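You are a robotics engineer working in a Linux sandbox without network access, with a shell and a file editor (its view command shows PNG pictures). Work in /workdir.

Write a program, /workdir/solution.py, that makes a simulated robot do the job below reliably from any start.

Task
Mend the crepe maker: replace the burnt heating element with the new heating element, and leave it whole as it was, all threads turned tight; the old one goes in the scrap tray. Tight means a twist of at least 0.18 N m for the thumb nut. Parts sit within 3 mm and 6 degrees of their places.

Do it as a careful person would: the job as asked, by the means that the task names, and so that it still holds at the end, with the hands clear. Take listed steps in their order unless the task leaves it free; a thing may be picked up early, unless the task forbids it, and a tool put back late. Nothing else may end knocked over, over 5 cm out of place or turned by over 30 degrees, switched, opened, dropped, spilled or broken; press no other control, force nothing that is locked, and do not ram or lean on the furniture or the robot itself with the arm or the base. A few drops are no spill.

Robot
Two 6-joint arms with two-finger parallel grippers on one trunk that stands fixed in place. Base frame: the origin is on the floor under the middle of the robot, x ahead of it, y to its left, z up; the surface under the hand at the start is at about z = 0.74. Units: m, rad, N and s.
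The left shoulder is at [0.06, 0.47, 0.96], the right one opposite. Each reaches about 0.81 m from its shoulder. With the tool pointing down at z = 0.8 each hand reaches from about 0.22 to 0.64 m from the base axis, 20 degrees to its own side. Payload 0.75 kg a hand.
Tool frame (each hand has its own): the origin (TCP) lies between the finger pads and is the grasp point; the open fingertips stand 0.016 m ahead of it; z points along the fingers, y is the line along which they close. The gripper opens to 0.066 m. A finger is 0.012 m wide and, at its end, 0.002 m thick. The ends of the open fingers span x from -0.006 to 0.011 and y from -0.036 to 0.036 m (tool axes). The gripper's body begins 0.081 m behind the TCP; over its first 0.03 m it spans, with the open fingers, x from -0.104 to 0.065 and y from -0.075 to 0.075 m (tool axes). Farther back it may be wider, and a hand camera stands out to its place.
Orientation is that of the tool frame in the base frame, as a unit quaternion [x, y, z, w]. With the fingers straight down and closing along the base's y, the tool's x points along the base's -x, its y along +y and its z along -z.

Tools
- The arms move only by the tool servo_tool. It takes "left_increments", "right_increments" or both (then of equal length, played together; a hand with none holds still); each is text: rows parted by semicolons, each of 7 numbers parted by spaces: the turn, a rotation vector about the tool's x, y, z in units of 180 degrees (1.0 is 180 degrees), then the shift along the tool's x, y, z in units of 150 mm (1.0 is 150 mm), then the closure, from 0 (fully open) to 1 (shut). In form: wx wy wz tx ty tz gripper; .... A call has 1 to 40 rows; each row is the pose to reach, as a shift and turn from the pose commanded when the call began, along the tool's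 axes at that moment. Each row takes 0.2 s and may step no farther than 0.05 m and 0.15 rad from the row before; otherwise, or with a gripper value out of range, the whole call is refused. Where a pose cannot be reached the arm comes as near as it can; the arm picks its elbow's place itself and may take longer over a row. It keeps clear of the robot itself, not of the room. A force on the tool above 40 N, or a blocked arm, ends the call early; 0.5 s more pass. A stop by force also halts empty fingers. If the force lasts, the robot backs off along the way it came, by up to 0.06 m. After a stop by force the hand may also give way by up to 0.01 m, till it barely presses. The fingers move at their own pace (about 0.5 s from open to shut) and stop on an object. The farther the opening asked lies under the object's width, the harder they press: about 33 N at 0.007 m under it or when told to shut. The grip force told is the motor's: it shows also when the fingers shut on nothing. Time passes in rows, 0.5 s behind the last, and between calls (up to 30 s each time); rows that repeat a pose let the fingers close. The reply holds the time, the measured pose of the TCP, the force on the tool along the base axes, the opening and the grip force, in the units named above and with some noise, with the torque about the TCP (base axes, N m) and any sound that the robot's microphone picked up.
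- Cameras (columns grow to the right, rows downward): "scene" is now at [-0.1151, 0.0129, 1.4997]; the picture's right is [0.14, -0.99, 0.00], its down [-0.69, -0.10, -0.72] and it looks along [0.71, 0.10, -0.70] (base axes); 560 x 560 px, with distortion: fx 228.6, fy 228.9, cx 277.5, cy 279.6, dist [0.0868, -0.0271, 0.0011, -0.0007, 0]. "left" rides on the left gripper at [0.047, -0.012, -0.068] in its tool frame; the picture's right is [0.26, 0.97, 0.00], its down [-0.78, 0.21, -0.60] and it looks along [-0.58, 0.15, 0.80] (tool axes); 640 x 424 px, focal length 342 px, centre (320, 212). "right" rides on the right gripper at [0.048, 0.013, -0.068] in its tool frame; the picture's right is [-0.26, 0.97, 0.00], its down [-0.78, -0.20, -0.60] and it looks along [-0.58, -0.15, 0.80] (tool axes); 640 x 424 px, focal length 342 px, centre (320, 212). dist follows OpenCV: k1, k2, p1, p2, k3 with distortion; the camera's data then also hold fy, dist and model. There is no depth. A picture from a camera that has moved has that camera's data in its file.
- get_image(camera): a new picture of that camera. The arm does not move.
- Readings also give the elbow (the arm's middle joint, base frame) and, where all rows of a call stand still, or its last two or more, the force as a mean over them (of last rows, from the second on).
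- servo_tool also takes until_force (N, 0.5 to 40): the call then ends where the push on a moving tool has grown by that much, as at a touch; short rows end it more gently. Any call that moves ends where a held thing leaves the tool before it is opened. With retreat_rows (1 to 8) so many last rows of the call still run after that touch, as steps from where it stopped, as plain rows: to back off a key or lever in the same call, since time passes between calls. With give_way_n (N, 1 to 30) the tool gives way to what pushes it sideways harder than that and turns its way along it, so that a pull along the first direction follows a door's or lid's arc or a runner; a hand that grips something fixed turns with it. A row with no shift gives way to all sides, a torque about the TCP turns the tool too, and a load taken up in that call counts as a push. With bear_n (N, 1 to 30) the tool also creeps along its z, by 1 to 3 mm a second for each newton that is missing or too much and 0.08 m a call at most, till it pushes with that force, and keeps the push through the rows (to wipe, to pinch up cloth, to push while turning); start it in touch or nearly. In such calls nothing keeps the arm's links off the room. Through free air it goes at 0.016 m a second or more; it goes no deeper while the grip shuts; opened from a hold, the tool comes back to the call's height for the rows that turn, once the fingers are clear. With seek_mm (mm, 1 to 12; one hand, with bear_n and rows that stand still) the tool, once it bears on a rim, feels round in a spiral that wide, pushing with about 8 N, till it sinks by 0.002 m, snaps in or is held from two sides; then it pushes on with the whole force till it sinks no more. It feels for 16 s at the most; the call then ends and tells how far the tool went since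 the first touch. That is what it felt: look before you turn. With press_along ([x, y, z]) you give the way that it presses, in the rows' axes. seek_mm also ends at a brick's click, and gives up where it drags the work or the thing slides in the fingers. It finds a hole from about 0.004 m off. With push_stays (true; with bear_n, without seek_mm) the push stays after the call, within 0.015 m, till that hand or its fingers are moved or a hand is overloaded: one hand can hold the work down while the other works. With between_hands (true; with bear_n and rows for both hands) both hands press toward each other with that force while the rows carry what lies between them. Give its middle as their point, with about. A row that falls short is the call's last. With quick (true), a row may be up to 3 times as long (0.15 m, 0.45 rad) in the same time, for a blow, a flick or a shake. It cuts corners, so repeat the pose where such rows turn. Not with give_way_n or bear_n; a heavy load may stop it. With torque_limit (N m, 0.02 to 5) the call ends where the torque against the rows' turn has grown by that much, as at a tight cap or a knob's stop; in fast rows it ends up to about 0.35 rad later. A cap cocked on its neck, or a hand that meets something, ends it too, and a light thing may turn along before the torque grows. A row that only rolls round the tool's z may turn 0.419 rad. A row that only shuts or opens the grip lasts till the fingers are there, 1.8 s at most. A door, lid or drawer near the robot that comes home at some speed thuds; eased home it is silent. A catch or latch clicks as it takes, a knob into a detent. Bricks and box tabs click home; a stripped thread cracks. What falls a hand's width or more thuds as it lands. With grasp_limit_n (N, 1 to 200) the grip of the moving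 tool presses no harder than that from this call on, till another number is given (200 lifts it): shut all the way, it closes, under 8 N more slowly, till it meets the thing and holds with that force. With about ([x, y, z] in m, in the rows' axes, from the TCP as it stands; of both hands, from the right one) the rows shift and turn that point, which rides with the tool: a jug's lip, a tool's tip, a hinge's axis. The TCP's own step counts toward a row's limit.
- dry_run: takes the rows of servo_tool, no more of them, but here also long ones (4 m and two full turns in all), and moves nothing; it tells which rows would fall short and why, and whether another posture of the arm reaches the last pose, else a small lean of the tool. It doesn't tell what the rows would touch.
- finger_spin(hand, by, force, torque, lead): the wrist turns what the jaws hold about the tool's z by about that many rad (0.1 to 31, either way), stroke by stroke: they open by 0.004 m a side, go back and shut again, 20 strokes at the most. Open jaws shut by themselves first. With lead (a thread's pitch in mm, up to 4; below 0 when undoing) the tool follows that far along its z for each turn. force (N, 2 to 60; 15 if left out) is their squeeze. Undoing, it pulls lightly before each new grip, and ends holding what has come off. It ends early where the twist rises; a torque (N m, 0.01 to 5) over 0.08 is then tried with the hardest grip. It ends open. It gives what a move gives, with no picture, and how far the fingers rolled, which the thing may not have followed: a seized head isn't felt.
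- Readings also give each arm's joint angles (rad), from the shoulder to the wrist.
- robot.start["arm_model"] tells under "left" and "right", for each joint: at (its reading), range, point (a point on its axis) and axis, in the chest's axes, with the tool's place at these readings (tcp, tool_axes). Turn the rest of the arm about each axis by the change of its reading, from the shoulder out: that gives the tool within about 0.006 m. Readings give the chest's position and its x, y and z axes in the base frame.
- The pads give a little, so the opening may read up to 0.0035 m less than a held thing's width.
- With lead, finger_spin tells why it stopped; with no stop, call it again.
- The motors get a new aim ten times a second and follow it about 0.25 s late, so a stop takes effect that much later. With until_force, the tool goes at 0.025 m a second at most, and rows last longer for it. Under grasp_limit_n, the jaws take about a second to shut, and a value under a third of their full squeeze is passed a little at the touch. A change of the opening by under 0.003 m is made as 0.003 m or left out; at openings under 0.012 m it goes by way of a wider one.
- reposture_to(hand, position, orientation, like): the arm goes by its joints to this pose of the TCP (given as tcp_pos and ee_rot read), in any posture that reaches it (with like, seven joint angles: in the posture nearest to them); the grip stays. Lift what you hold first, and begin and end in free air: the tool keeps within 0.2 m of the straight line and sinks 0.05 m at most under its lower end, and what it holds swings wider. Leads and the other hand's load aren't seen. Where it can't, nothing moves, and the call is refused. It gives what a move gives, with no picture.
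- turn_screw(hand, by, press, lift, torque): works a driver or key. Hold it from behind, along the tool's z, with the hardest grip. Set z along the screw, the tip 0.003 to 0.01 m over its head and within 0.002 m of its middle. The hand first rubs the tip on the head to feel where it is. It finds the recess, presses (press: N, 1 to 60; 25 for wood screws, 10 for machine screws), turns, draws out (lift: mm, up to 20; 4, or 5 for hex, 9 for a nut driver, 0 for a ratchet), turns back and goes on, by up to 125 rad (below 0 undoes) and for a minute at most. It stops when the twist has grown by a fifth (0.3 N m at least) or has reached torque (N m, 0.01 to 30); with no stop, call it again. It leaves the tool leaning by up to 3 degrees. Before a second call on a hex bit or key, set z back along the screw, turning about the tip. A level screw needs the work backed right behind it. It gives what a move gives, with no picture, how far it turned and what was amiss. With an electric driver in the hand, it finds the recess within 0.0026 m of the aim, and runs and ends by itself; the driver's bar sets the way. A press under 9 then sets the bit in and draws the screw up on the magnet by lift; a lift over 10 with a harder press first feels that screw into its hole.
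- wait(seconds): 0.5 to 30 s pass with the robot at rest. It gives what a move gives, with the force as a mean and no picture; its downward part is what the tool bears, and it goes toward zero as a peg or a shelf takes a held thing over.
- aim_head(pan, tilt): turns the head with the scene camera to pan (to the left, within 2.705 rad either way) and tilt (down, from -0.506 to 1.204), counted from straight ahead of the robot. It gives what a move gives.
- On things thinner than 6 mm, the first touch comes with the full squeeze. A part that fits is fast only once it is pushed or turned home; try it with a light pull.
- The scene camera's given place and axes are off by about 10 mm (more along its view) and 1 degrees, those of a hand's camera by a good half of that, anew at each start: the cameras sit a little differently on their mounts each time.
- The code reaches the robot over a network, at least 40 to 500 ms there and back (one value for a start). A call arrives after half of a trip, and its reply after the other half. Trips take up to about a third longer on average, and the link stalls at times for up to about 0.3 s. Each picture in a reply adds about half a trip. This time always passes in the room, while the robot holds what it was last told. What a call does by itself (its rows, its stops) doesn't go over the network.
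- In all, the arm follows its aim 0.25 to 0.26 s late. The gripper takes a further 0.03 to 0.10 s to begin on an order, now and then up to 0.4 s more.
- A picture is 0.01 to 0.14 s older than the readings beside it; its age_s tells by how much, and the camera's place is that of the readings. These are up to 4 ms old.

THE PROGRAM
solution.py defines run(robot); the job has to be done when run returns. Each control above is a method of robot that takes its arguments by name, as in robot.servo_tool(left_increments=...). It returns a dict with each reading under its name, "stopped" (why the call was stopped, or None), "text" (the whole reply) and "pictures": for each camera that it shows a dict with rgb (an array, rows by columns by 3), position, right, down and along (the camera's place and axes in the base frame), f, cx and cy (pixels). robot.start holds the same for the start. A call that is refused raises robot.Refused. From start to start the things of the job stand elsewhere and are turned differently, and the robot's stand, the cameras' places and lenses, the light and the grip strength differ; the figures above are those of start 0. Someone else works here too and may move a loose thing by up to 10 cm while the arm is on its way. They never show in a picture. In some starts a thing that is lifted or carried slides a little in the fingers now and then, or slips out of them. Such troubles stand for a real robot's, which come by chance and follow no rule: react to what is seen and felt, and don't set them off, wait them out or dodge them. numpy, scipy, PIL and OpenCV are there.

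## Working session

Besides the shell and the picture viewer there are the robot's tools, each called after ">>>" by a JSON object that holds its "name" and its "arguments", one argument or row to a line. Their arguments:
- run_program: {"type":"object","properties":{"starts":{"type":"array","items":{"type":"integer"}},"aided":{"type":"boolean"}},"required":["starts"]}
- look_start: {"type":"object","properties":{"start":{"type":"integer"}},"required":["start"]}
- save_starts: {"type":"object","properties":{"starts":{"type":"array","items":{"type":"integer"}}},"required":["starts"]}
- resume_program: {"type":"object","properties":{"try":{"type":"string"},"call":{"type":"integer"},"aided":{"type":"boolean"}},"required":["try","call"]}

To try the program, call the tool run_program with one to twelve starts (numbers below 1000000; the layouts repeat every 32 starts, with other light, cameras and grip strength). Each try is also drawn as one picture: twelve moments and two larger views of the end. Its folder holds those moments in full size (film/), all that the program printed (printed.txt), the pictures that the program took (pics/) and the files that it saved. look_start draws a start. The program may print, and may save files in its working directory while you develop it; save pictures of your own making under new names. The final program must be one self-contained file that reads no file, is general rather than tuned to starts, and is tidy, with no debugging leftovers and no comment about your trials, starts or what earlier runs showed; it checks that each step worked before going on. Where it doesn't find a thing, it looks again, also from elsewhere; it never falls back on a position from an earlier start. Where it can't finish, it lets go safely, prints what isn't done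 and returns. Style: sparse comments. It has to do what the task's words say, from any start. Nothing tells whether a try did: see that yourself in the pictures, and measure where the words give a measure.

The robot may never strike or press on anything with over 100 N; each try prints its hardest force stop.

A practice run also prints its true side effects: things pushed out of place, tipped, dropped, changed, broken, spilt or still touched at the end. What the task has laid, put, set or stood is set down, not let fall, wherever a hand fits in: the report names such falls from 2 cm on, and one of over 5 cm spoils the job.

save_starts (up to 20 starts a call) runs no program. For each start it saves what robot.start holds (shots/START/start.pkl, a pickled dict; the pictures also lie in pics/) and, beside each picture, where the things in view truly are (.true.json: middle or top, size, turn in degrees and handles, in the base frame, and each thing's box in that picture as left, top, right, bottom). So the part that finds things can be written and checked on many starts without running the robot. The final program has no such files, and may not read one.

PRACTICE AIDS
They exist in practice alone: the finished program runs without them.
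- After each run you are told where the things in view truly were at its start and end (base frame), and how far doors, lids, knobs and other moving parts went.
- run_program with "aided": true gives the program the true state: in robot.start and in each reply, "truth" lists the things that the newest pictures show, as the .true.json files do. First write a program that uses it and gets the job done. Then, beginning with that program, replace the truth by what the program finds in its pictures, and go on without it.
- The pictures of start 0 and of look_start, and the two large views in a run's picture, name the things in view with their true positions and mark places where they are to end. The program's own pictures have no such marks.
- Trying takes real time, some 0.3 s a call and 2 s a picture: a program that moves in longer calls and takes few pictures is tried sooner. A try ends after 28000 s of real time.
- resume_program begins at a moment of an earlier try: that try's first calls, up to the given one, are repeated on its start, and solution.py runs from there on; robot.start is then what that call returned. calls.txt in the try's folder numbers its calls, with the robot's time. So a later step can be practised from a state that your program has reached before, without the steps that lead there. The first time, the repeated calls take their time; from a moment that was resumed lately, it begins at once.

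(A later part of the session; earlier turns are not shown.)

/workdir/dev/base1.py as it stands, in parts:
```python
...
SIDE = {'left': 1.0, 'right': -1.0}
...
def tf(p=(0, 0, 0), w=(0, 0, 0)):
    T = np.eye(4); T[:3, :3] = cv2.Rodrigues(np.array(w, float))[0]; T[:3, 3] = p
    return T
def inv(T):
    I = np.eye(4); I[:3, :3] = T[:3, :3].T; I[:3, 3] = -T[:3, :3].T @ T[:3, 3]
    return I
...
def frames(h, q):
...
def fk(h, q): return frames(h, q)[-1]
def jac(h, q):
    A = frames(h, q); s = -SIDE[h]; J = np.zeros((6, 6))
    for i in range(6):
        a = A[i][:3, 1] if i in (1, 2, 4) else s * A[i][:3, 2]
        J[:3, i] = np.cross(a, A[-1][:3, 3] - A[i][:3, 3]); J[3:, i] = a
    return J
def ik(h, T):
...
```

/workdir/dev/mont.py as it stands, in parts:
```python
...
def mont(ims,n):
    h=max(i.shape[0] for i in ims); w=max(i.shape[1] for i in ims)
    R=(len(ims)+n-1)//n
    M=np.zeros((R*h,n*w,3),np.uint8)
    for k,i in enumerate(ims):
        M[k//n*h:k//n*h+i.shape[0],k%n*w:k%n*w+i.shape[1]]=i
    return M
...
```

>>> {"name": "run_program", "arguments": {
  "starts": [0,2,3,8,20,23],
  "aided": true
}}

```text
start 0: the program ran to its end; ended at 76 s after 73 calls; force stops 0; side effects: none; picture: runs/006_start0/film.png
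truly, at the start (base frame, m): crepe maker housing middle [0.451, 0.2, 0.801], turned -79.0 degrees; heating element middle [0.361, -0.095, 0.752], turned -8.0 degrees; crepe plate middle [0.451, 0.2, 0.834], turned -79.0 degrees; thumb nut middle [0.427, 0.328, 0.858], turned -79.0 degrees; thumb nut middle [0.475, 0.072, 0.858], turned -79.0 degrees; maker scrap top [0.6, -0.17, 0.744], turned -90.0 degrees; leaflet middle [0.74, 0.298, 0.873], turned -88.0 degrees; scrap tray middle [0.6, -0.17, 0.751], turned -90.0 degrees
truly, at the end (base frame, m): crepe maker housing middle [0.451, 0.2, 0.801], turned -79.0 degrees; heating element middle [0.361, -0.095, 0.752], turned -8.0 degrees; crepe plate middle [0.451, 0.2, 0.834], turned -79.0 degrees; thumb nut middle [0.427, 0.328, 0.858], turned -79.0 degrees; thumb nut middle [0.475, 0.072, 0.858], turned -79.0 degrees; maker scrap top [0.6, -0.17, 0.744], turned -90.0 degrees; scrap tray middle [0.6, -0.17, 0.751], turned -90.0 degrees
  5.3 -7.5] [ 1.4  0.4 -0.2] F [3.7, -1.3, -1.1] T [0.04, -0.08, -0.03] op 0.0258 0.0  
mv l [0.3622 0.5475 0.9459] e [ 2.2 -2.5 -4.1] [-0.8 -0.  -0.2] F [4.6, -0.3, -0.6] T [0.05, 0.07, 0.06] op 0.0 25.8  
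mv r [ 0.3597 -0.5446  0.9426] e [-0.3  5.4 -7.4] [ 1.5  0.6 -0.2] F [1.6, -0.6, -0.4] T [0.02, -0.11, -0.07] op 0.0 25.7  
mv l [0.3588 0.501  0.9736] e [-1.2  1.  -6.4] [-1.   0.9  0.8] F [-0.5, 1.8, -4.1] T [0.03, -0.07, 0.1] op 0.066 0.1  
mv r [ 0.3574 -0.4992  0.9705] e [-2.6  0.8 -9.5] [ 1.5  1.1 -0.6] F [-0.4, 0.2, -4.2] T [-0.01, -0.05, -0.07] op 0.066 0.1  
mv l [0.5177 0.2206 0.961 ] e [-2.3  0.6  1. ] [0.  0.3 0.1] F [-8.2, 5.5, -0.8] T [-0.06, 0.05, -0.08] op 0.066 0.1  
mv r [ 0.518  -0.2175  0.9627] e [-2.   2.5  2.7] [0.6 0.6 0.5] F [-10.5, -6.0, -3.0] T [0.11, -0.07, 0.08] op 0.066 0.1  
mv l [0.3998 0.2968 0.9971] e [-0.2 -3.2 -2.9] [ 0.3  0.2 -0.1] F [6.2, -4.0, 1.1] T [0.1, 0.06, 0.04] op 0.066 0.0  
mv r [ 0.3616 -0.3979  0.9978] e [ 1.6  2.1 -2.2] [1.1 0.3 0.6] F [6.2, 1.9, 1.4] T [0.01, 0.08, 0.07] op 0.066 0.1  
mv l [0.3846 0.2199 1.0482] e [-1.3  3.1 -0.6] [ 0.2 -0.3  0.8] F [-5.6, 4.4, -2.7] T [-0.05, -0.03, 0.08] op 0.066 0.0  
mv l [0.3975 0.1624 1.0487] e [ 0.1  2.9 -0.1] [ 0.4 -0.2 -0.2] F [-6.6, 6.1, -4.0] T [-0.1, -0.08, -0.06] op 0.066 0.2  
mv l [0.4245 0.2578 1.0454] e [ 0.7 -3.6 -3.4] [0.4 0.3 0.2] F [8.0, -4.9, 2.9] T [0.0, 0.06, 0.06] op 0.066 0.0  
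mv l [0.4898 0.2415 1.032 ] e [-3.2 -0.7  1.7] [0.  0.  0.3] F [-10.2, 4.2, -3.9] T [0.03, -0.07, 0.1] op 0.066 0.1  
mv l [0.376  0.2527 0.9791] e [ 3.2  2.1 -2.6] [ 0.5  0.2 -0.1] F [6.3, -3.3, 1.1] T [0.08, 0.03, -0.07] op 0.066 0.0  
mv l [0.3993 0.3306 0.9575] e [-3.1  0.2  1. ] [-0.7 -0.1  0.2] F [-5.3, 1.8, -1.7] T [-0.06, -0.01, 0.1] op 0.066 0.1  
mv l [0.4173 0.3111 0.9212] e [-2.   3.1  1.6] [-0.2  0.2 -0.1] F [-4.9, 3.7, -0.2] T [-0.03, 0.03, -0.04] op 0.066 0.0  
mv l [0.4312 0.3049 0.9215] e [-2.9 -1.1  1.9] [-0.1 -0.2 -0.8] F [-6.7, 2.6, -0.5] T [-0.06, -0.04, -0.06] op 0.066 0.0  
mv l [0.4312 0.3277 0.9161] e [ 0.6 -3.1 -3.5] [-0.2  0.4  0.1] F [6.4, -3.0, -1.4] T [0.05, 0.01, 0.07] op 0.066 0.1  
mv l [0.4217 0.146  0.9443] e [-0.9  5.3  1.2] [ 0.4 -0.2 -0.2] F [-4.3, 4.8, -0.4] T [0.03, 0.08, -0.03] op 0.066 0.1  
mv l [0.4285 0.1281 0.9149] e [ 3.4  2.9 -1.4] [ 0.6 -0.1  0.1] F [3.2, -1.7, 0.1] T [0.02, 0.05, -0.04] op 0.066 0.1  
mv l [0.2975 0.1951 1.027 ] e [ 2.1 -0.2 -4.7] [ 0.6  0.1 -0.2] F [2.4, -1.1, -1.6] T [-0.13, 0.0, -0.04] op 0.066 0.1

start 2: the program ran to its end; ended at 80 s after 73 calls; force stops 0; side effects: none; picture: runs/006_start2/film.png
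truly, at the start (base frame, m): crepe maker housing middle [0.465, 0.277, 0.801], turned -125.0 degrees; heating element middle [0.345, -0.206, 0.752], turned 129.0 degrees; crepe plate middle [0.465, 0.277, 0.834], turned -125.0 degrees; thumb nut middle [0.54, 0.383, 0.858], turned -125.0 degrees; thumb nut middle [0.391, 0.17, 0.858], turned -125.0 degrees; maker scrap top [0.6, -0.17, 0.744], turned -90.0 degrees; scrap tray middle [0.6, -0.17, 0.751], turned -90.0 degrees
truly, at the end (base frame, m): crepe maker housing middle [0.465, 0.277, 0.801], turned -125.0 degrees; heating element middle [0.345, -0.206, 0.752], turned 129.0 degrees; crepe plate middle [0.465, 0.277, 0.834], turned -125.0 degrees; thumb nut middle [0.54, 0.383, 0.858], turned -125.0 degrees; thumb nut middle [0.391, 0.17, 0.858], turned -125.0 degrees; maker scrap top [0.6, -0.17, 0.744], turned -90.0 degrees; scrap tray middle [0.6, -0.17, 0.751], turned -90.0 degrees
9443] e [ 1.1  4.2 -5.7] [1.8 0.3 0.1] F [6.0, -1.4, 1.1] T [-0.02, 0.13, -0.08] op 0.026 0.0  
mv l [0.3601 0.5474 0.9528] e [ 0.1 -2.6  2.8] [-0.2 -0.1 -0.3] F [-0.6, 0.0, 0.1] T [0.04, -0.08, -0.1] op 0.0 26.0  
mv r [ 0.3605 -0.5462  0.9444] e [ 0.5  3.8 -5.6] [1.7 0.4 0.2] F [3.3, -0.2, -0.6] T [0.03, -0.09, -0.03] op 0.0 25.8  
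mv l [0.3576 0.5003 0.974 ] e [-2.4  0.3 -6. ] [-0.5  1.1  0.6] F [1.0, 0.3, -4.6] T [0.05, -0.08, 0.02] op 0.066 0.0  
mv r [ 0.356  -0.5001  0.9709] e [-4.  -0.1 -9.1] [ 1.6  1.1 -0.8] F [0.0, 0.8, -4.0] T [0.01, -0.08, -0.11] op 0.0656 0.0  
mv l [0.5199 0.2215 0.9588] e [-0.1  1.5 -1.2] [ 0.5  0.5 -0.1] F [-9.7, 5.1, -2.3] T [-0.04, -0.07, -0.09] op 0.066 0.0  
mv r [ 0.5163 -0.2214  0.9601] e [-3.7 -1.4  0.1] [0.8 0.7 0.2] F [-12.1, -6.4, -2.6] T [0.06, -0.03, 0.1] op 0.0656 0.0  
mv l [0.402  0.2975 0.9959] e [ 2.  -2.5 -4.1] [ 0.5  0.5 -0.1] F [6.7, -4.3, 1.1] T [0.04, 0.08, 0.08] op 0.066 0.1  
mv r [ 0.3618 -0.3983  0.9982] e [ 1.8  1.7 -1.8] [0.9 0.4 0.6] F [5.8, 1.7, 1.8] T [-0.08, 0.05, 0.1] op 0.0656 0.1  
mv l [0.4013 0.2955 1.0399] e [ 1.4  1.7 -8.9] [0.8 1.  0.5] F [0.5, -0.9, -2.8] T [0.02, -0.07, 0.06] op 0.066 0.1  
mv l [0.4114 0.2405 1.0479] e [ 0.   4.  -0.9] [ 0.3  0.2 -0.2] F [-5.7, 4.5, -3.5] T [0.0, -0.06, -0.05] op 0.066 0.1  
mv l [0.4397 0.3349 1.0447] e [ 1.9 -3.5 -4.1] [0.2 0.6 0. ] F [7.9, -3.7, 2.0] T [0.05, 0.07, 0.1] op 0.066 0.1  
mv l [0.5051 0.3176 1.0297] e [-1.9 -1.6 -0.6] [0.3 0.5 0.1] F [-9.7, 2.4, -2.7] T [-0.01, -0.11, 0.06] op 0.066 0.1  
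mv l [0.3898 0.3294 0.98  ] e [ 3.   1.8 -1.7] [0.5 0.6 0. ] F [5.9, -1.7, 1.0] T [0.01, 0.03, -0.06] op 0.066 0.2  
mv l [0.5056 0.3859 0.9563] e [-2.5 -2.  -0.2] [-0.1  0.   0.1] F [-8.0, 0.8, -1.4] T [-0.06, -0.03, 0.07] op 0.066 0.0  
mv l [0.5236 0.3679 0.92  ] e [-1.4  2.4  0.4] [-0.1  0.3 -0.1] F [-6.9, 2.1, -0.7] T [0.02, 0.11, -0.1] op 0.066 0.2  
mv l [0.5383 0.3646 0.9192] e [-1.5  1.1 -0.4] [-0.   0.3 -0.5] F [-9.2, 2.5, -1.0] T [0.01, -0.01, -0.09] op 0.066 0.1  
mv l [0.5372 0.3849 0.9111] e [ 0.9 -3.4 -8.5] [0.1 1.3 0.1] F [8.7, -1.9, -1.1] T [-0.03, 0.02, 0.06] op 0.066 0.1  
mv l [0.3629 0.2359 0.9401] e [ 2.7  1.9 -3. ] [ 0.7  0.3 -0.3] F [6.1, -4.5, -0.7] T [0.05, 0.08, -0.03] op 0.066 0.1  
mv l [0.3501 0.2244 0.9144] e [ 2.7  2.7 -1.9] [1.  0.2 0.2] F [5.5, -3.9, -1.0] T [0.09, -0.01, -0.01] op 0.066 0.0  
mv l [0.3162 0.3094 1.0247] e [-1.3 -1.1 -7. ] [ 0.5  0.7 -0.7] F [0.1, -0.3, -3.3] T [-0.07, -0.02, -0.06] op 0.066 0.1

start 3: the program ran to its end; ended at 85 s after 73 calls; force stops 0; side effects: none; picture: runs/006_start3/film.png
truly, at the start (base frame, m): crepe maker housing middle [0.476, 0.076, 0.801], turned -87.0 degrees; heating element middle [0.35, -0.211, 0.752], turned -178.0 degrees; crepe plate middle [0.476, 0.076, 0.834], turned -87.0 degrees; thumb nut middle [0.468, 0.206, 0.858], turned -87.0 degrees; thumb nut middle [0.483, -0.054, 0.858], turned -87.0 degrees; maker scrap top [0.6, -0.27, 0.744], turned -90.0 degrees
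truly, at the end (base frame, m): crepe maker housing middle [0.476, 0.076, 0.801], turned -87.0 degrees; heating element middle [0.35, -0.211, 0.752], turned -178.0 degrees; crepe plate middle [0.476, 0.076, 0.834], turned -87.0 degrees; thumb nut middle [0.468, 0.206, 0.858], turned -87.0 degrees; thumb nut middle [0.483, -0.054, 0.858], turned -87.0 degrees; maker scrap top [0.6, -0.27, 0.744], turned -90.0 degrees; scrap tray middle [0.6, -0.27, 0.751], turned -90.0 degrees
v l [0.3602 0.546  0.946 ] e [ 0.2 -4.  -4. ] [-1.3  0.5 -0.3] F [2.6, -0.4, -0.3] T [0.04, -0.06, 0.07] op 0.0 23.4  
mv r [ 0.3595 -0.5465  0.9441] e [-0.5  3.5 -5.9] [ 1.6  0.6 -0.1] F [5.4, -1.0, -0.5] T [-0.02, 0.08, -0.09] op 0.0 23.2  
mv l [0.3568 0.4996 0.9725] e [-3.2 -0.4 -7.5] [-1.3  1.1  0.7] F [0.6, -0.1, -4.4] T [-0.05, -0.08, 0.1] op 0.0658 0.1  
mv r [ 0.3569 -0.5     0.9704] e [-3.1  0.  -9.6] [ 1.4  1.4 -0.7] F [-0.2, -0.9, -2.9] T [-0.06, -0.07, -0.07] op 0.066 0.1  
mv l [0.5185 0.2192 0.9601] e [-1.5 -0.8  0.1] [-0.3  0.5 -0.5] F [-8.4, 5.3, -2.1] T [-0.05, -0.06, -0.06] op 0.0658 0.0  
mv r [ 0.5168 -0.2193  0.9584] e [-3.2  0.7 -1.6] [0.6 1.  0.3] F [-9.7, -6.0, -2.6] T [0.08, -0.04, 0.1] op 0.066 0.0  
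mv l [0.4009 0.2965 0.9962] e [ 0.9 -3.5 -3.8] [-0.5  0.9 -0.1] F [6.3, -4.1, 1.4] T [0.0, 0.08, 0.09] op 0.0658 0.0  
mv r [ 0.3608 -0.3972  0.9974] e [ 0.8  2.8 -2.6] [0.8 0.6 0.4] F [5.4, 1.4, 1.2] T [-0.03, 0.03, 0.07] op 0.066 0.0  
mv l [0.4102 0.0926 1.0508] e [-0.7 -0.2  2. ] [-0.1  0.1  0.4] F [-8.6, 10.2, -4.7] T [-0.06, -0.04, 0.07] op 0.0658 0.1  
NO IK left [0.4224 0.0355 1.0488]
mv l [0.4105 0.0923 1.051 ] e [-0.4 -0.5  2.2] [-0.2  0.2  0.4] F [-8.5, 8.8, -5.7] T [-0.1, -0.01, 0.07] op 0.0658 0.0  
mv l [0.4488 0.1334 1.0422] e [ 0.  -4.  -6.6] [0.6 0.9 0.4] F [-0.6, -0.9, -1.7] T [-0.06, 0.0, 0.07] op 0.0658 0.1  
NO IK left [0.518  0.1182 1.0303]
mv l [0.4489 0.1335 1.0425] e [ 0.1 -3.9 -6.3] [0.5 0.8 0.2] F [0.9, -1.6, -1.2] T [-0.03, 0.05, 0.04] op 0.0658 0.0  
mv l [0.4001 0.1273 0.9749] e [ 2.3  0.7 -6.8] [ 0.5  0.9 -0.1] F [6.5, -5.3, -0.2] T [-0.02, 0.03, -0.06] op 0.0658 0.2  
mv l [0.4428 0.2081 0.9565] e [-1.2 -0.3 -0. ] [-0.2  0.2  0.1] F [-7.4, 3.9, -1.9] T [-0.02, -0.04, 0.06] op 0.0658 0.1  
mv l [0.4612 0.1879 0.9199] e [0.3 1.9 0.3] [-0.3  0.3 -0.4] F [-6.2, 4.8, -0.7] T [0.02, -0.1, -0.07] op 0.0658 0.0  
mv l [0.4726 0.1814 0.9205] e [-3.1 -2.7  0.9] [-0.2  0.1 -1. ] F [-8.2, 4.8, -1.1] T [-0.05, -0.07, -0.07] op 0.0658 0.0  
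mv l [0.4712 0.205  0.9118] e [-1.  -3.8 -7.8] [0.4 1.1 0.2] F [5.5, -3.9, -1.4] T [-0.02, -0.05, 0.08] op 0.0658 0.0  
mv l [0.433  0.0165 0.9431] e [-0.8  1.5 -0. ] [ 0.5  0.3 -0.5] F [-6.8, 9.2, -1.5] T [0.08, 0.1, -0.05] op 0.0658 0.1  
mv l [0.4355 0.0001 0.9043] e [  2.    0.9 -12. ] [1.2 1.1 0.2] F [7.7, -8.3, -2.2] T [0.0, 0.03, -0.05] op 0.0658 0.2  
mv l [0.323  0.077  1.0263] e [ 3.4 -1.2 -5.4] [ 0.5  0.2 -0. ] F [4.9, -6.2, 1.6] T [-0.08, 0.01, -0.06] op 0.0658 0.0

start 8: the program ran to its end; ended at 90 s after 73 calls; force stops 0; side effects: none; picture: runs/006_start8/film.png
truly, at the start (base frame, m): crepe maker housing middle [0.454, 0.227, 0.801], turned -82.0 degrees; heating element middle [0.341, -0.048, 0.752], turned -84.0 degrees; crepe plate middle [0.454, 0.227, 0.834], turned -82.0 degrees; thumb nut middle [0.436, 0.355, 0.858], turned -82.0 degrees; thumb nut middle [0.473, 0.098, 0.858], turned -82.0 degrees; maker scrap top [0.6, -0.27, 0.744], turned -90.0 degrees; scrap tray middle [0.6, -0.27, 0.751], turned -90.0 degrees
truly, at the end (base frame, m): crepe maker housing middle [0.454, 0.227, 0.801], turned -82.0 degrees; heating element middle [0.341, -0.048, 0.752], turned -84.0 degrees; crepe plate middle [0.454, 0.227, 0.834], turned -82.0 degrees; thumb nut middle [0.436, 0.355, 0.858], turned -82.0 degrees; thumb nut middle [0.473, 0.098, 0.858], turned -82.0 degrees; maker scrap top [0.6, -0.27, 0.744], turned -90.0 degrees; scrap tray middle [0.6, -0.27, 0.751], turned -90.0 degrees
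 3.7 -6. ] [1.8 0.4 0.1] F [3.4, -0.2, -1.3] T [0.04, -0.05, -0.05] op 0.0259 0.1  
mv l [0.3596 0.5488 0.9489] e [-0.4 -1.2 -1.1] [-0.8 -0.1 -0.1] F [3.6, -0.1, 0.3] T [0.01, 0.07, 0.09] op 0.0 25.6  
mv r [ 0.3595 -0.5464  0.944 ] e [-0.5  3.6 -6. ] [ 1.8  0.4 -0.1] F [5.6, -1.0, 0.2] T [-0.01, 0.13, -0.04] op 0.0 26.5  
mv l [0.3559 0.5004 0.9744] e [-4.1  0.4 -5.6] [-0.6  0.8  0.8] F [-0.3, 0.0, -3.5] T [0.06, -0.05, 0.11] op 0.066 0.1  
mv r [ 0.3543 -0.4989  0.9718] e [-5.7  1.1 -8.2] [ 1.7  1.4 -0.9] F [-0.3, -0.1, -4.8] T [-0.01, -0.1, -0.11] op 0.066 0.1  
mv l [0.5176 0.2227 0.9597] e [-2.4  2.7 -0.3] [ 0.3  0.1 -0.1] F [-9.9, 4.2, -2.5] T [-0.03, -0.02, -0.06] op 0.066 0.2  
mv r [ 0.5175 -0.2181  0.9601] e [-2.5  1.9  0.1] [0.7 0.7 0.3] F [-11.8, -6.3, -3.7] T [0.06, -0.02, 0.09] op 0.066 0.1  
mv l [0.3992 0.297  0.9935] e [-0.8 -3.  -6.5] [ 0.5  0.1 -0.1] F [6.0, -3.4, 2.2] T [0.03, 0.04, 0.08] op 0.066 0.0  
mv r [ 0.3599 -0.3959  1.0001] e [-0.1  4.1  0.1] [1.  0.3 0.8] F [7.0, 2.3, 1.8] T [-0.08, 0.01, 0.04] op 0.066 0.0  
mv l [0.3864 0.2455 1.0468] e [-2.5  1.7 -2. ] [ 0.5 -0.   1. ] F [-5.6, 5.1, -3.2] T [-0.09, -0.03, 0.11] op 0.066 0.0  
mv l [0.4013 0.1884 1.0476] e [ 0.9  1.9 -1.2] [ 0.3 -0.2 -0.4] F [-5.8, 6.1, -4.0] T [-0.04, -0.07, -0.08] op 0.066 0.1  
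mv l [0.4284 0.2854 1.0446] e [ 1.6 -3.  -4.2] [0.4 0.1 0.2] F [7.3, -3.9, 1.5] T [0.1, 0.05, 0.09] op 0.066 0.1  
mv l [0.4934 0.2674 1.031 ] e [-2.6 -1.8  0.7] [ 0.1 -0.1  0.2] F [-8.5, 4.0, -3.0] T [0.04, 0.04, 0.08] op 0.066 0.0  
mv l [0.3786 0.2802 0.979 ] e [ 2.8  2.6 -2.7] [ 0.6 -0.2 -0.3] F [6.2, -2.9, 0.6] T [0.11, 0.02, -0.11] op 0.066 0.1  
mv l [0.41   0.3569 0.9546] e [-1.6 -1.5 -1.9] [-0.4 -0.2  0.1] F [-5.8, 1.5, -1.9] T [-0.05, -0.04, 0.11] op 0.066 0.0  
mv l [0.428  0.3389 0.9209] e [-0.5  2.9  1.3] [ 0.2  0.3 -0.2] F [-6.2, 2.8, -0.3] T [0.03, 0.07, -0.08] op 0.066 0.0  
mv l [0.4403 0.3334 0.92  ] e [-3.  -0.7  0.4] [ 0.1  0.2 -0.6] F [-5.0, 2.2, -0.2] T [-0.03, 0.07, -0.06] op 0.066 0.0  
mv l [0.4402 0.3555 0.9169] e [ 0.4 -3.3 -2.7] [0.2 0.4 0.1] F [6.6, -3.2, -0.9] T [-0.02, -0.02, 0.11] op 0.066 0.0  
mv l [0.4206 0.1721 0.9411] e [ 0.1  5.2 -2. ] [ 0.6 -0.1 -0.2] F [-3.8, 3.9, -0.8] T [0.09, 0.04, -0.08] op 0.066 0.0  
mv l [0.4271 0.1564 0.9119] e [ 5.2  5.2 -4.4] [1.  0.1 0.4] F [3.8, -3.2, -0.9] T [0.03, 0.05, 0.03] op 0.066 0.1  
mv l [0.299  0.226  1.0262] e [ 1.   1.1 -5.5] [ 1.2  0.3 -0.1] F [0.5, -0.1, -3.3] T [-0.07, 0.07, -0.06] op 0.066 0.0

start 20: the program ran to its end; ended at 88 s after 73 calls; force stops 0; side effects: none; picture: runs/006_start20/film.png
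truly, at the start (base frame, m): crepe maker housing middle [0.423, 0.142, 0.801], turned -94.0 degrees; heating element middle [0.37, -0.317, 0.752], turned -73.0 degrees; crepe plate middle [0.423, 0.142, 0.834], turned -94.0 degrees; thumb nut middle [0.433, 0.272, 0.858], turned -94.0 degrees; thumb nut middle [0.414, 0.012, 0.858], turned -94.0 degrees; maker scrap top [0.6, -0.27, 0.744], turned -90.0 degrees; scrap tray middle [0.6, -0.27, 0.751], turned -90.0 degrees
truly, at the end (base frame, m): crepe maker housing middle [0.423, 0.142, 0.801], turned -94.0 degrees; heating element middle [0.37, -0.317, 0.752], turned -73.0 degrees; crepe plate middle [0.423, 0.142, 0.834], turned -94.0 degrees; thumb nut middle [0.414, 0.012, 0.858], turned -94.0 degrees; maker scrap top [0.6, -0.27, 0.744], turned -90.0 degrees; scrap tray middle [0.6, -0.27, 0.751], turned -90.0 degrees
4 0.1 0.1] F [6.0, -1.4, 0.2] T [0.04, 0.04, 0.02] op 0.0258 0.1  
mv l [0.3603 0.5462 0.9453] e [ 0.3 -3.8 -4.7] [-1.2  0.4 -0.2] F [4.3, 1.2, 0.5] T [-0.04, -0.08, 0.05] op 0.0 26.0  
mv r [ 0.36   -0.5461  0.9459] e [-0.   3.9 -4.1] [ 1.5  0.1 -0.1] F [0.8, -0.3, -1.9] T [-0.06, -0.08, -0.04] op 0.0 25.8  
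mv l [0.3566 0.4988 0.9712] e [-3.4 -1.2 -8.8] [-1.1  1.3  0.3] F [-0.6, -0.6, -3.5] T [0.08, -0.04, 0.03] op 0.0656 0.0  
mv r [ 0.3566 -0.4997  0.9717] e [-3.4  0.3 -8.3] [ 1.5  1.1 -0.8] F [-0.1, -0.9, -3.4] T [-0.03, -0.07, -0.09] op 0.066 0.0  
mv l [0.5183 0.2201 0.9586] e [-1.7  0.1 -1.4] [-0.3  0.7 -0.5] F [-10.9, 6.1, -3.5] T [-0.04, -0.06, -0.07] op 0.0656 0.1  
mv r [ 0.5177 -0.2209  0.9593] e [-2.3 -0.9 -0.7] [0.7 0.5 0.2] F [-10.2, -5.1, -2.6] T [0.04, -0.01, 0.09] op 0.066 0.0  
mv l [0.401  0.2965 0.9963] e [ 1.  -3.5 -3.7] [-0.1  0.9 -0.1] F [6.5, -4.4, 2.2] T [0.05, 0.09, 0.05] op 0.0656 0.1  
mv r [ 0.3608 -0.3977  0.9985] e [ 0.8  2.3 -1.5] [1.  0.3 0.6] F [5.0, 1.9, 0.8] T [0.03, 0.07, 0.06] op 0.066 0.0  
mv l [0.3568 0.1611 1.0481] e [-1.1  2.3 -0.7] [0.1 0.3 0.5] F [-6.3, 6.7, -3.9] T [-0.03, -0.08, 0.05] op 0.0656 0.1  
mv l [0.3709 0.1041 1.0485] e [ 1.5  2.6 -0.3] [ 0.1  0.1 -0.1] F [-7.2, 9.5, -4.1] T [-0.08, -0.05, -0.09] op 0.0656 0.0  
mv l [0.3962 0.1994 1.0432] e [ 0.4 -4.  -5.6] [ 0.4  0.6 -0.1] F [7.7, -7.3, 3.1] T [0.0, 0.1, 0.08] op 0.0656 0.1  
mv l [0.4623 0.1829 1.0292] e [-2.7 -1.3 -1.1] [0.1 0.5 0.1] F [-9.9, 7.2, -4.3] T [0.02, 0.04, 0.09] op 0.0656 0.1  
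mv l [0.3482 0.193  0.9798] e [ 3.4  0.4 -1.9] [ 0.3  0.3 -0.2] F [5.2, -4.2, 0.9] T [0.04, 0.09, -0.07] op 0.0656 0.1  
mv l [0.4031 0.2739 0.9561] e [-2.6 -0.4 -0.4] [-0.3  0.1  0.1] F [-6.2, 4.3, -2.8] T [0.0, -0.08, 0.05] op 0.0656 0.0  
mv l [0.4212 0.2536 0.9191] e [-1.4  1.7 -0.5] [-0.1  0.4 -0.3] F [-6.0, 5.0, -0.5] T [-0.04, -0.08, -0.07] op 0.0656 0.1  
mv l [0.4341 0.2478 0.9188] e [-3.3 -2.1 -0.8] [-0.3  0.5 -0.6] F [-7.0, 3.2, -2.3] T [-0.09, -0.05, -0.07] op 0.0656 0.0  
mv l [0.4337 0.2698 0.9142] e [-0.1 -4.9 -5.4] [-0.   0.9 -0.2] F [5.4, -3.6, -1.3] T [0.05, -0.01, 0.09] op 0.0656 0.1  
mv l [0.3673 0.0846 0.9423] e [-1.3  3.4 -0.8] [ 0.6  0.3 -0.2] F [-5.0, 7.6, -0.9] T [0.1, 0.13, -0.07] op 0.0656 0.1  
mv l [0.3687 0.0654 0.9103] e [ 2.9  0.1 -6. ] [0.9 0.5 0.1] F [5.4, -7.0, -0.8] T [0.1, 0.07, 0.02] op 0.0656 0.1  
mv l [0.2682 0.1513 1.0236] e [ 1.6  1.  -8.1] [ 1.   0.5 -0.1] F [0.9, 0.4, -5.0] T [-0.02, -0.03, -0.08] op 0.0656 0.0

start 23: the program ran to its end; ended at 99 s after 73 calls; force stops 0; side effects: none; picture: runs/006_start23/film.png
truly, at the start (base frame, m): crepe maker housing middle [0.421, 0.274, 0.801], turned -96.0 degrees; heating element middle [0.342, -0.189, 0.752], turned 34.0 degrees; crepe plate middle [0.421, 0.274, 0.834], turned -96.0 degrees; thumb nut middle [0.434, 0.403, 0.858], turned -96.0 degrees; thumb nut middle [0.407, 0.145, 0.858], turned -96.0 degrees; maker scrap top [0.6, -0.17, 0.744], turned -90.0 degrees; scrap tray middle [0.6, -0.17, 0.751], turned -90.0 degrees; leaflet middle [0.757, 0.245, 0.873], turned -92.0 degrees
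truly, at the end (base frame, m): crepe maker housing middle [0.421, 0.274, 0.801], turned -96.0 degrees; heating element middle [0.342, -0.189, 0.752], turned 34.0 degrees; crepe plate middle [0.421, 0.274, 0.834], turned -96.0 degrees; thumb nut middle [0.434, 0.403, 0.858], turned -96.0 degrees; thumb nut middle [0.407, 0.145, 0.858], turned -96.0 degrees; maker scrap top [0.6, -0.17, 0.744], turned -90.0 degrees; scrap tray middle [0.6, -0.17, 0.751], turned -90.0 degrees
.5 0.2 0.3] F [4.1, -1.7, 0.7] T [0.02, -0.04, -0.05] op 0.0261 0.0  
mv l [0.3616 0.5465 0.9477] e [ 1.6 -3.5 -2.3] [-0.8  0.2 -0.2] F [4.6, 0.1, -0.5] T [0.02, 0.09, 0.04] op 0.0 25.7  
mv r [ 0.3597 -0.5483  0.9431] e [-0.3  1.7 -6.9] [1.4 0.4 0.3] F [1.6, -0.9, 0.0] T [0.03, -0.05, -0.01] op 0.0 26.0  
mv l [0.3582 0.5001 0.9741] e [-1.8  0.1 -5.9] [-0.6  0.8  0.3] F [1.1, 1.0, -2.7] T [0.06, -0.05, 0.06] op 0.0658 0.0  
mv r [ 0.3557 -0.5001  0.9694] e [ -4.3  -0.1 -10.6] [ 1.7  1.4 -0.9] F [0.0, -0.5, -4.3] T [0.03, -0.1, -0.13] op 0.0658 0.0  
mv l [0.5195 0.2202 0.9612] e [-0.5  0.2  1.2] [ 0.2  0.  -0.5] F [-9.7, 6.2, -1.8] T [-0.06, -0.03, -0.06] op 0.0658 0.0  
mv r [ 0.5196 -0.2204  0.9601] e [-0.4 -0.4  0.1] [0.6 0.6 0.3] F [-2.1, -1.2, 0.1] T [-0.06, 0.11, 0.08] op 0.0658 0.0  
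mv l [0.3991 0.2966 0.9964] e [-0.9 -3.4 -3.6] [ 0.5  0.5 -0.3] F [6.4, -3.6, 0.6] T [0.01, 0.09, 0.06] op 0.0658 0.1  
mv r [ 0.3612 -0.397   0.9984] e [ 1.2  3.  -1.6] [0.9 0.3 0.6] F [6.4, 2.3, 1.7] T [-0.09, 0.04, 0.06] op 0.0658 0.1  
mv l [0.3578 0.2913 1.0452] e [ 1.9  0.5 -3.6] [0.3 0.1 0.5] F [5.4, -1.4, 0.9] T [-0.09, -0.04, 0.08] op 0.0658 0.1  
mv l [0.3666 0.2369 1.048 ] e [-0.8  3.4 -0.8] [ 0.4 -0.4 -0.1] F [-3.9, 4.2, -2.7] T [-0.03, -0.05, -0.09] op 0.0658 0.0  
mv l [0.395  0.3323 1.0467] e [ 1.2 -3.1 -2.1] [0.3 0.2 0.2] F [7.1, -3.4, 1.2] T [-0.03, 0.05, 0.07] op 0.0658 0.0  
mv l [0.4599 0.3142 1.0304] e [-3.1 -2.   0.1] [ 0.1  0.1 -0.2] F [-7.4, 3.1, -2.3] T [-0.01, -0.05, 0.08] op 0.0658 0.0  
mv l [0.3454 0.3259 0.9816] e [ 2.6  1.3 -0.1] [ 0.5 -0.3 -0.3] F [6.6, -0.8, 0.9] T [0.06, 0.03, -0.08] op 0.0658 0.0  
mv l [0.4047 0.4044 0.9572] e [-3.1 -1.5  0.7] [-0.5  0.   0.1] F [-5.9, 1.0, -0.4] T [-0.08, -0.03, 0.08] op 0.0658 0.0  
mv l [0.4237 0.385  0.9212] e [-1.   1.5  1.6] [-0.2 -0.1 -0.1] F [-2.7, 1.0, -0.8] T [0.01, 0.05, -0.04] op 0.0658 0.0  
mv l [0.4371 0.3813 0.9204] e [-2.4 -0.3  0.8] [-0.   0.2 -0.5] F [-6.3, 1.6, -2.1] T [0.03, -0.06, -0.06] op 0.0658 0.1  
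mv l [0.4368 0.4035 0.9169] e [ 0.8 -2.8 -2.7] [-0.1  0.5  0.1] F [5.1, -1.9, -2.3] T [0.02, -0.06, 0.03] op 0.0658 0.0  
mv l [0.3653 0.2154 0.9396] e [ 2.2  1.9 -3.5] [ 0.8  0.1 -0.4] F [5.8, -3.8, 0.0] T [0.1, 0.03, -0.08] op 0.0658 0.1  
mv l [0.362  0.1997 0.9131] e [ 2.3  2.  -3.2] [0.9 0.1 0. ] F [4.7, -4.3, -1.5] T [0.05, 0.03, -0.03] op 0.0658 0.0  
mv l [0.2638 0.285  1.0265] e [-1.   0.9 -5.2] [ 0.7  0.1 -0.2] F [0.1, 1.0, -3.8] T [-0.03, -0.04, -0.06] op 0.0658 0.0
```

```bash
cd /workdir; ls runs
```

```text
002_start1
004_start0
005_start0
006_start0
006_start2
006_start20
006_start23
006_start3
006_start8
```

```bash
cd /workdir; cat > dev/fric.py <<'E'
import sys; sys.path.insert(0,'/workdir/dev')
from base1 import *
for s in (0,2,3,8):
  L=pickle.load(open(f'/workdir/runs/006_start{s}/log.pkl','rb'))
  for h in SIDE:
    rows=[]
    for l in L:
        r=l['r'];T=tf(r[h+'_tcp_pos'],Rot.from_quat(r[h+'_ee_rot']).as_rotvec())
        q=np.delete(r[h+'_joint angles'],2);qc=ik(h,l['cmd'][h])
        tau=jac(h,q).T@np.r_[r[h+'_force'],r[h+'_wrist_torque']]
        rows.append((q,qc,tau))
    if s==0 and h=='left':
        for k in range(5,40):
            print(np.round((rows[k][1]-rows[k-1][1])*1e3).astype(int),np.round((rows[k][0]-rows[k][1])*1e3).astype(int),np.round(rows[k][2],2))
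    E=np.array([r[0]-r[1] for r in rows[5:40]]);Tq=np.array([r[2] for r in rows[5:40]])
    print(s,h,'kp',np.array([1/np.polyfit(Tq[:,i],E[:,i],1)[0] for i in range(6)]).round(1),'off',np.array([np.polyfit(Tq[:,i],E[:,i],1)[1]*1e3 for i in range(6)]).round(1),'tau',np.percentile(Tq,90,0).round(2),np.percentile(Tq,10,0).round(2))
E
python3 dev/fric.py
```

```text
[ 161  -63  -38    0  101 -139] [-13  16   7  16  -3  -5] [-0.65  1.15  1.17 -0.36 -0.03  0.1 ]
[ 11 -19   4   5 -10 -11] [-10  11   3  11   0  -1] [-0.39  0.52 -0.57 -0.11 -0.65  0.12]
[-15   6  -8   5  -2   7] [  3   4  11  11  -2 -13] [ 0.33  0.51  0.62  0.12  0.18 -0.04]
[10 16 -7 -3  0 14] [ -7 -10  14  12  -5 -11] [-0.07  0.42  2.13 -0.03  1.16 -0.05]
[  2   7 -23 -10   0  30] [ -8  -8  13  12  -4 -10] [-0.2   0.37  1.89 -0.18  1.05 -0.1 ]
[  6 -12  39  10   2 -71] [-13   4  -4  12  -5  -3] [-0.03 -0.43 -1.76 -0.02 -0.97  0.03]
[-15 -32  23 -22  38  46] [  3   7   0  17 -11 -11] [ 0.13 -0.09 -1.89  0.1  -1.21 -0.08]
[ 36  49 -15   2   0 -12] [-13 -11  15  15  -5  -2] [-0.3   0.29  1.87 -0.2   0.95  0.04]
[-20 -17 -29  -8 -14   9] [  0   3  17  19  -5 -13] [ 0.11  1.09  0.77  0.1  -0.1  -0.03]
[ -6  -5  25  19 -27  -8] [ 5  5  0 11 -1 -7] [ 0.34  0.14 -1.79  0.2  -1.15  0.03]
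[-22  16   9   0  15  22] [  3  -9  -3  11  -2 -17] [ 0.   -0.81 -0.79 -0.13 -0.09 -0.12]
[ 17 -14 -24   4  -2 -26] [-13   6  14  12  -2  -6] [-0.19  0.74  0.96 -0.16  0.2   0.04]
[-3  3  7 13 10 16] [-6  3  7  9 -5 -9] [ 0.06  0.37  0.03 -0.13 -0.3  -0.12]
[  1  15   3  -4  -4 -11] [-7 -9  4 14 -4  0] [ 0.   -0.14 -0.04  0.12 -0.01  0.11]
[  6 -11  -2 -17  -7   0] [-12   4   6  14  -3  -6] [-0.15  0.12 -0.51 -0.07 -0.33  0.  ]
[-2 10 -2 10 17 -9] [-8 -6  8  9 -9 -5] [0.09 0.23 0.82 0.12 0.3  0.09]
[ -5 -10   4  -2 -14   8] [-3  4  5 11 -6 -9] [-0.   -0.08 -1.64 -0.   -0.95 -0.06]
[  598   774 -1038    -1   259   595] [-1 -4  5  3  5 -1] [-0.4   0.43  2.31 -0.11  1.98 -0.08]
[-19 -40 -14   7 -52  16] [ 3 27 -2  0 11 -5] [-0.09  1.59  0.58 -0.15 -0.26 -0.12]
[ 15  36  16 -35  49  -5] [ -6   7 -18   3  13   0] [ 0.31  0.04  1.11  0.19  1.03 -0.04]
[25  4 11 23 18 10] [ -5   3 -20  -4   5  -4] [-0.45 -1.22 -0.98 -0.27 -0.32 -0.09]
[-48  41  -4   9 -28   6] [  0   2 -18  -3  16  -5] [ 0.39 -0.7   0.19  0.03  0.62 -0.1 ]
[ 36 -63   7  28 -14 -12] [ -6  26 -15  -3   9   7] [-0.33 -0.77 -3.16 -0.11 -2.58  0.07]
[ -5  22 -25   5  32  -2] [ 1  6  2 -1  1  4] [0.22 1.87 2.75 0.02 1.57 0.05]
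[  4  25  -1 -55 -25 -34] [-3 -1 -3  9  7  3] [0.19 1.29 2.98 0.15 2.23 0.06]
[ 10 -26  47  39  32  -1] [ -5  25 -22   1   8   2] [-0.25 -0.28 -2.5  -0.11 -2.25  0.1 ]
[-23   7 -66 -38 -31  50] [ 8 19  3  2 11 -6] [ 0.03  1.93  1.07  0.05  0.02 -0.06]
[  4  34  58  31  23 -41] [  2  -1 -19  -4   6   5] [-0.23 -1.11 -0.68 -0.12 -0.07  0.06]
[  8 -41 -14 -11   2   7] [-6 25 -3  3  4 -2] [-0.73  0.22 -1.23 -0.25 -1.25 -0.07]
[  9  -2  -5 -14 -14   9] [-4 25 -8  3 14 -6] [ 0.03  1.83  1.14  0.03  0.11 -0.09]
[ -3   7 -19  18  17   6] [-1 18 -4  1  8 -7] [ 0.26  1.63  1.44  0.01  0.45 -0.07]
[-14  -1   3   6 -19   5] [ 6 19 -8  2  7 -5] [-0.05  0.79 -0.21 -0.06 -0.56 -0.05]
[ -7 -11   7   1  23 -13] [  6  28 -14   1   5   1] [-0.    0.37 -1.65 -0.04 -1.82  0.08]
[ 13   2  -6 -21 -15   5] [ -7  24 -12   3  15  -2] [-0.12  1.63  1.31 -0.02  0.43 -0.06]
[ -40 -532  696    8 -150  -39] [ 9 10 -3 -3 -1  7] [ 0.25 -0.05 -2.1   0.09 -1.37  0.04]
0 left kp [  86.6  200.   328.8  271.9 1927.1   23.1] off [-2.5  5.7 -1.4  6.6  2.1 -3.5] tau [0.29 1.63 2.03 0.12 1.12 0.1 ] [-0.39 -0.74 -1.85 -0.19 -1.32 -0.1 ]
0 right kp [  99.3 1125.3  443.9  114.8  832.1   18.9] off [ -7.9   2.4   8.1  19.4  -4.4 -14.9] tau [0.3  1.47 2.88 0.17 1.93 0.09] [-0.29 -0.78 -2.32 -0.2  -2.01 -0.09]
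2 left kp [   63.5   302.7   281.   -104.7 13465.6    19.4] off [-0.9  9.9 -7.   1.1  7.1 -1.9] tau [0.24 1.24 1.99 0.1  1.14 0.08] [-0.26 -1.   -2.16 -0.18 -1.32 -0.1 ]
2 right kp [  84.1  236.8  259.9  245.3 3340.9   17.4] off [ -9.5   3.2   9.6  18.8  -3.4 -14.5] tau [0.37 1.6  1.92 0.23 1.1  0.11] [-0.19 -1.35 -2.29 -0.19 -1.38 -0.1 ]
3 left kp [  165.3   580.7   260.1    52.7 -6915.5    21.1] off [-3.6 10.1 -1.7 12.9  2.8 -7.2] tau [0.35 1.25 2.36 0.23 1.55 0.09] [-0.23 -0.83 -1.86 -0.12 -1.53 -0.06]
3 right kp [  71.7  176.2  310.2 2080.4 2404.8   15.6] off [-5.9  6.5  5.  17.7 -0.8 -9.6] tau [0.42 1.23 1.79 0.23 0.98 0.09] [-0.23 -0.89 -1.67 -0.24 -1.14 -0.11]
8 left kp [  132.3 -1782.3   248.5   189.7  1613.2    20.8] off [-1.3  3.8 -0.7  2.3 -0.6 -2.5] tau [0.34 1.19 2.36 0.21 1.59 0.11] [-0.34 -0.79 -2.29 -0.21 -1.73 -0.09]
8 right kp [  60.5 1637.1  419.2  300.7 2742.6   21.8] off [-6.8  2.1  8.2 18.7 -2.2 -8.6] tau [0.35 1.35 2.98 0.18 2.25 0.09] [-0.29 -1.14 -2.49 -0.14 -1.73 -0.11]
```

```bash
cd /workdir; cat > dev/fric.py <<'E'
import sys; sys.path.insert(0,'/workdir/dev')
from base1 import *
from scipy.optimize import least_squares
def parse(t): return [np.array(r.split(),float) for r in t.split(';')]
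def sim(L,h,x,q00,mode):
    C=fk(h,q00+x[:6]); q=q00.copy(); d=x[6:12]; out=[];Q=[]
    Tm=fk(h,q00)
    for l in L:
        t=l['kw'].get(h+'_increments')
        r=l['r']
        if t:
            rows=parse(t)
            for row in rows:
                D=tf(row[3:6]*.15,row[:3]*np.pi)
                if mode==0: T=C@D
                else:
                    A=C.copy();A[:3,:3]=Tm[:3,:3]; T=A@D@inv(A)@C
                qc=ik(h,T)
                if qc is None: continue
                q=np.clip(q,qc-d+x[12:18],qc+d+x[12:18])
            C=T
        Tm=tf(r[h+'_tcp_pos'],Rot.from_quat(r[h+'_ee_rot']).as_rotvec())
        qm=np.delete(r[h+'_joint angles'],2)
        out.append(qm-q);Q.append((qm,qc,r[h+'_force'],r[h+'_wrist_torque']));q=qm.copy()
    return np.array(out),Q
for s in (0,2,8):
  L=pickle.load(open(f'/workdir/runs/006_start{s}/log.pkl','rb'))
  st=pickle.load(open(f'/workdir/shots/{s}/start.pkl','rb'))
  for h in SIDE:
    q00=np.delete(st[h+'_joint angles'],2)
    for mode in (0,1):
        f=lambda x:np.r_[sim(L,h,np.r_[x,np.zeros(6)],q00,mode)[0].ravel()]
        R=least_squares(f,np.r_[np.zeros(6),np.ones(6)*.005],x_scale=1e-3,diff_step=None,max_nfev=8)
        o,Q=sim(L,h,np.r_[R.x,np.zeros(6)],q00,mode)
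        print(s,h,mode,(R.x*1e3).round(1),(o.std(0)*1e3).round(1))
        if s==0 and h=='left' and mode==0:
            for qm,qc,F,Tq in Q[5:40]:
                J=jac(h,qm);A=frames(h,qm)
                Jw=np.array([np.cross(J[3:,i],A[4][:3,3]-A[i][:3,3]) for i in range(3)])
                print(np.round((qm-qc)*1e3).astype(int),(Jw@F).round(2),(J[:3,:3].T@F).round(2),(J[3:,3:].T@Tq).round(2))
E
python3 dev/fric.py
```

```text
0 left 0 [-1.5  1.4 -3.7  3.5 -1.9 -1.1  5.6 13.3  9.9  4.8  2.2  4.9] [3.3 5.  4.5 4.6 4.  3.8]
[-12  13   8   9   2  -3] [-0.56  1.19  1.2 ] [-0.55  1.23  1.24] [ 0.01 -0.07  0.1 ]
[-9  8  4  4  5  2] [-0.26  1.16  0.08] [-0.27  0.46 -0.62] [0.06 0.05 0.12]
[  4   1  12   4   3 -10] [0.29 0.33 0.44] [0.29 0.41 0.52] [-0.06  0.1  -0.04]
[ -5 -13  15   5   0  -8] [-0.14 -0.75  0.97] [-0.12  0.4   2.11] [ 0.07  0.02 -0.05]
[ -7 -11  14   5   1  -7] [-0.31 -0.68  0.84] [-0.3   0.34  1.85] [ 0.02  0.04 -0.1 ]
[-12   2  -2   5   0   0] [ 0.01  0.54 -0.79] [-0.   -0.34 -1.67] [-0.04 -0.09  0.03]
[ 5  4  1 10 -6 -8] [ 0.05  1.12 -0.68] [ 0.05 -0.05 -1.86] [ 0.07 -0.03 -0.08]
[-12 -14  17   8   0   1] [-0.27 -0.66  0.92] [-0.26  0.37  1.95] [-0.02 -0.08  0.04]
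[  1   0  19  12   0 -11] [0.08 1.19 0.87] [0.08 1.01 0.69] [ 0.04  0.08 -0.03]
[ 6  3  1  4  4 -4] [ 0.38  1.29 -0.64] [ 0.37  0.02 -1.9 ] [-0.04  0.12  0.03]
[  4 -12  -2   4   3 -14] [-0.12 -0.71 -0.69] [-0.12 -0.71 -0.69] [-0.05 -0.09 -0.12]
[-12   3  15   5   3  -3] [-0.15  0.54  0.76] [-0.15  0.7   0.93] [-0.06  0.03  0.04]
[-5  0  8  2  0 -7] [-0.06  0.67  0.34] [-0.06  0.47  0.13] [-0.09 -0.09 -0.12]
[ -6 -12   6   7   1   2] [ 0.11 -0.13 -0.03] [ 0.11 -0.07  0.04] [ 0.05 -0.08  0.11]
[-11   1   7   7   2  -3] [-0.15  0.45 -0.18] [-0.15  0.03 -0.6 ] [0.02 0.08 0.  ]
[-7 -9  9  2 -4 -3] [ 0.18 -0.06  0.52] [0.18 0.33 0.91] [ 0.01 -0.09  0.09]
[-2  1  6  4 -2 -6] [-0.05  0.87 -0.69] [-0.06 -0.16 -1.72] [ 0.02  0.08 -0.06]
[ 1 -7 16 -1  3  0] [-0.48 -1.55  0.33] [-0.48  0.41  2.29] [ 0.07  0.02 -0.08]
[ 5 24  8 -4 10 -4] [-0.2   1.84  0.84] [-0.21  1.52  0.51] [-0.07  0.07 -0.12]
[-5  4 -7 -1 12  1] [ 0.3  -0.98  0.09] [0.27 0.09 1.16] [ 0.08 -0.04 -0.04]
[-4  0 -9 -8  3 -3] [-0.55 -0.9  -0.67] [-0.54 -1.15 -0.91] [-0.06 -0.07 -0.09]
[ 1 -1 -6 -7 14 -4] [ 0.3  -1.32 -0.43] [ 0.29 -0.79  0.11] [-0.09  0.09 -0.1 ]
[-4 23 -4 -7  8  8] [-0.19  1.81 -0.58] [-0.26 -0.82 -3.21] [-0.05  0.05  0.07]
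[ 3  3 13 -5 -1  5] [0.22 0.31 1.18] [0.27 1.94 2.82] [-0.04 -0.07  0.05]
[-2 -4  9  5  5  4] [ 0.27 -0.93  0.76] [0.25 1.2  2.89] [0.04 0.09 0.06]
[ -4  22 -11  -3   6   3] [-0.11  1.96 -0.25] [-0.15 -0.23 -2.45] [-0.07 -0.05  0.1 ]
[10 16 14 -1  9 -5] [-0.03  1.91  1.05] [-0.03  1.86  0.99] [ 0.05  0.07 -0.06]
[ 3 -4 -7 -8  3  6] [-0.17 -1.03 -0.6 ] [-0.17 -1.04 -0.61] [-0.06 -0.07  0.06]
[-4 22  8 -1  2 -1] [-0.81  1.47  0.02] [-0.8   0.15 -1.29] [ 0.05  0.06 -0.07]
[-3 22  2 -1 12 -5] [-0.06  1.72  1.03] [-0.06  1.78  1.09] [ 0.05  0.05 -0.09]
[ 0 16  7 -3  6 -6] [0.18 1.18 0.99] [0.19 1.69 1.51] [-0.05 -0.06 -0.07]
[ 7 17  3 -1  5 -4] [-0.1   1.35  0.35] [-0.1   0.66 -0.34] [-0.02  0.13 -0.05]
[ 8 25 -3 -3  3  2] [0.1  2.19 0.18] [ 0.08  0.42 -1.6 ] [-0.08 -0.05  0.08]
[-5 21 -1 -1 13 -1] [-0.18  1.2   0.88] [-0.18  1.53  1.21] [ 0.04  0.1  -0.06]
[11 10  1 -7  2 10] [ 0.28  1.32 -0.74] [ 0.29 -0.15 -2.2 ] [-0.05  0.1   0.04]
0 left 1 [-3.4 10.7  6.2 -3.6 -6.  -5.3  5.2 14.6 12.5 13.   3.4  4.6] [ 3.9  8.7 11.1  7.5 14.2  6. ]
0 right 0 [ -4.9 -11.7  -2.   12.2  -3.1   1.1   3.8  12.1   8.2   3.1   1.6   6.2] [3.  4.8 4.1 3.8 4.  3.5]
0 right 1 [ -2.1 -16.   48.9  19.6 -41.4   1.1   3.8  12.1   7.1   3.    1.3   6.1] [3.  5.9 4.3 3.6 4.7 3. ]
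2 left 0 [-1.2  5.3 -5.3  2.8  0.4  1.1  5.7 11.8  9.6  5.4  2.9  6.4] [2.5 5.6 4.7 5.3 3.9 4. ]
2 left 1 [ -8.3  10.8   4.6  11.4 -12.9 -12.    6.3  14.3   9.8   6.2   5.2   9.2] [ 4.2  8.3  9.4  7.  12.1  6.8]
2 right 0 [ -3.2 -15.7   5.5  10.1  -5.8  -1.6   6.   12.9  12.    3.3   2.    7.6] [2.  5.2 3.5 3.8 3.1 3.3]
2 right 1 [ -8.6  -3.2  22.4  15.5 -30.1  -9.5   5.7  19.   15.9   2.8   1.9   8. ] [2.7 8.2 5.9 4.  5.1 2.7]
8 left 0 [-0.6  0.5 -0.9 -0.4 -3.4  0.4  4.   9.5  9.4  4.1  2.6  6.4] [3.3 6.  7.  4.9 4.7 4.7]
8 left 1 [-0.3 11.  -2.5 -1.4 -2.1 -4.7  4.1 11.3 11.   6.5  1.8  5.7] [ 3.4  8.5 10.1  6.1  7.8  4.7]
8 right 0 [ -0.8 -10.4  -4.1  10.8   0.   -0.7   6.7  13.3   9.4   3.6   3.    6.3] [2.8 6.1 5.5 4.3 4.2 3.2]
8 right 1 [ -7.5  17.1 -13.4  16.   -7.  -16.5   7.5  17.6  14.    4.9   2.7   6.1] [4.  8.7 7.9 6.1 4.6 3. ]
```

```bash
cd /workdir; cat > dev/vm.py <<'E'
import sys,pickle,cv2,numpy as np
sys.path.insert(0,'/workdir/dev'); from mont import mont
run=sys.argv[1]; n=int(sys.argv[2]); sc=float(sys.argv[3]); ims=[]
for k in sys.argv[4:]:
    d=pickle.load(open(f'/workdir/runs/{run}/v{int(k):03d}.pkl','rb'))
    im=(255*(d['pic']['rgb'][...,::-1]/255.)**0.7).astype(np.uint8)
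    im=cv2.resize(im,None,fx=sc,fy=sc,interpolation=cv2.INTER_AREA if sc<1 else cv2.INTER_CUBIC)
    cv2.putText(im,k,(3,14),0,0.5,(0,255,255),1); ims.append(im)
cv2.imwrite('/workdir/pics/a.png',mont(ims,n))
E
python3 dev/vm.py 006_start8 3 0.9 2 4 6 8 10 12 14 17 19
```

```text
(no output)
```

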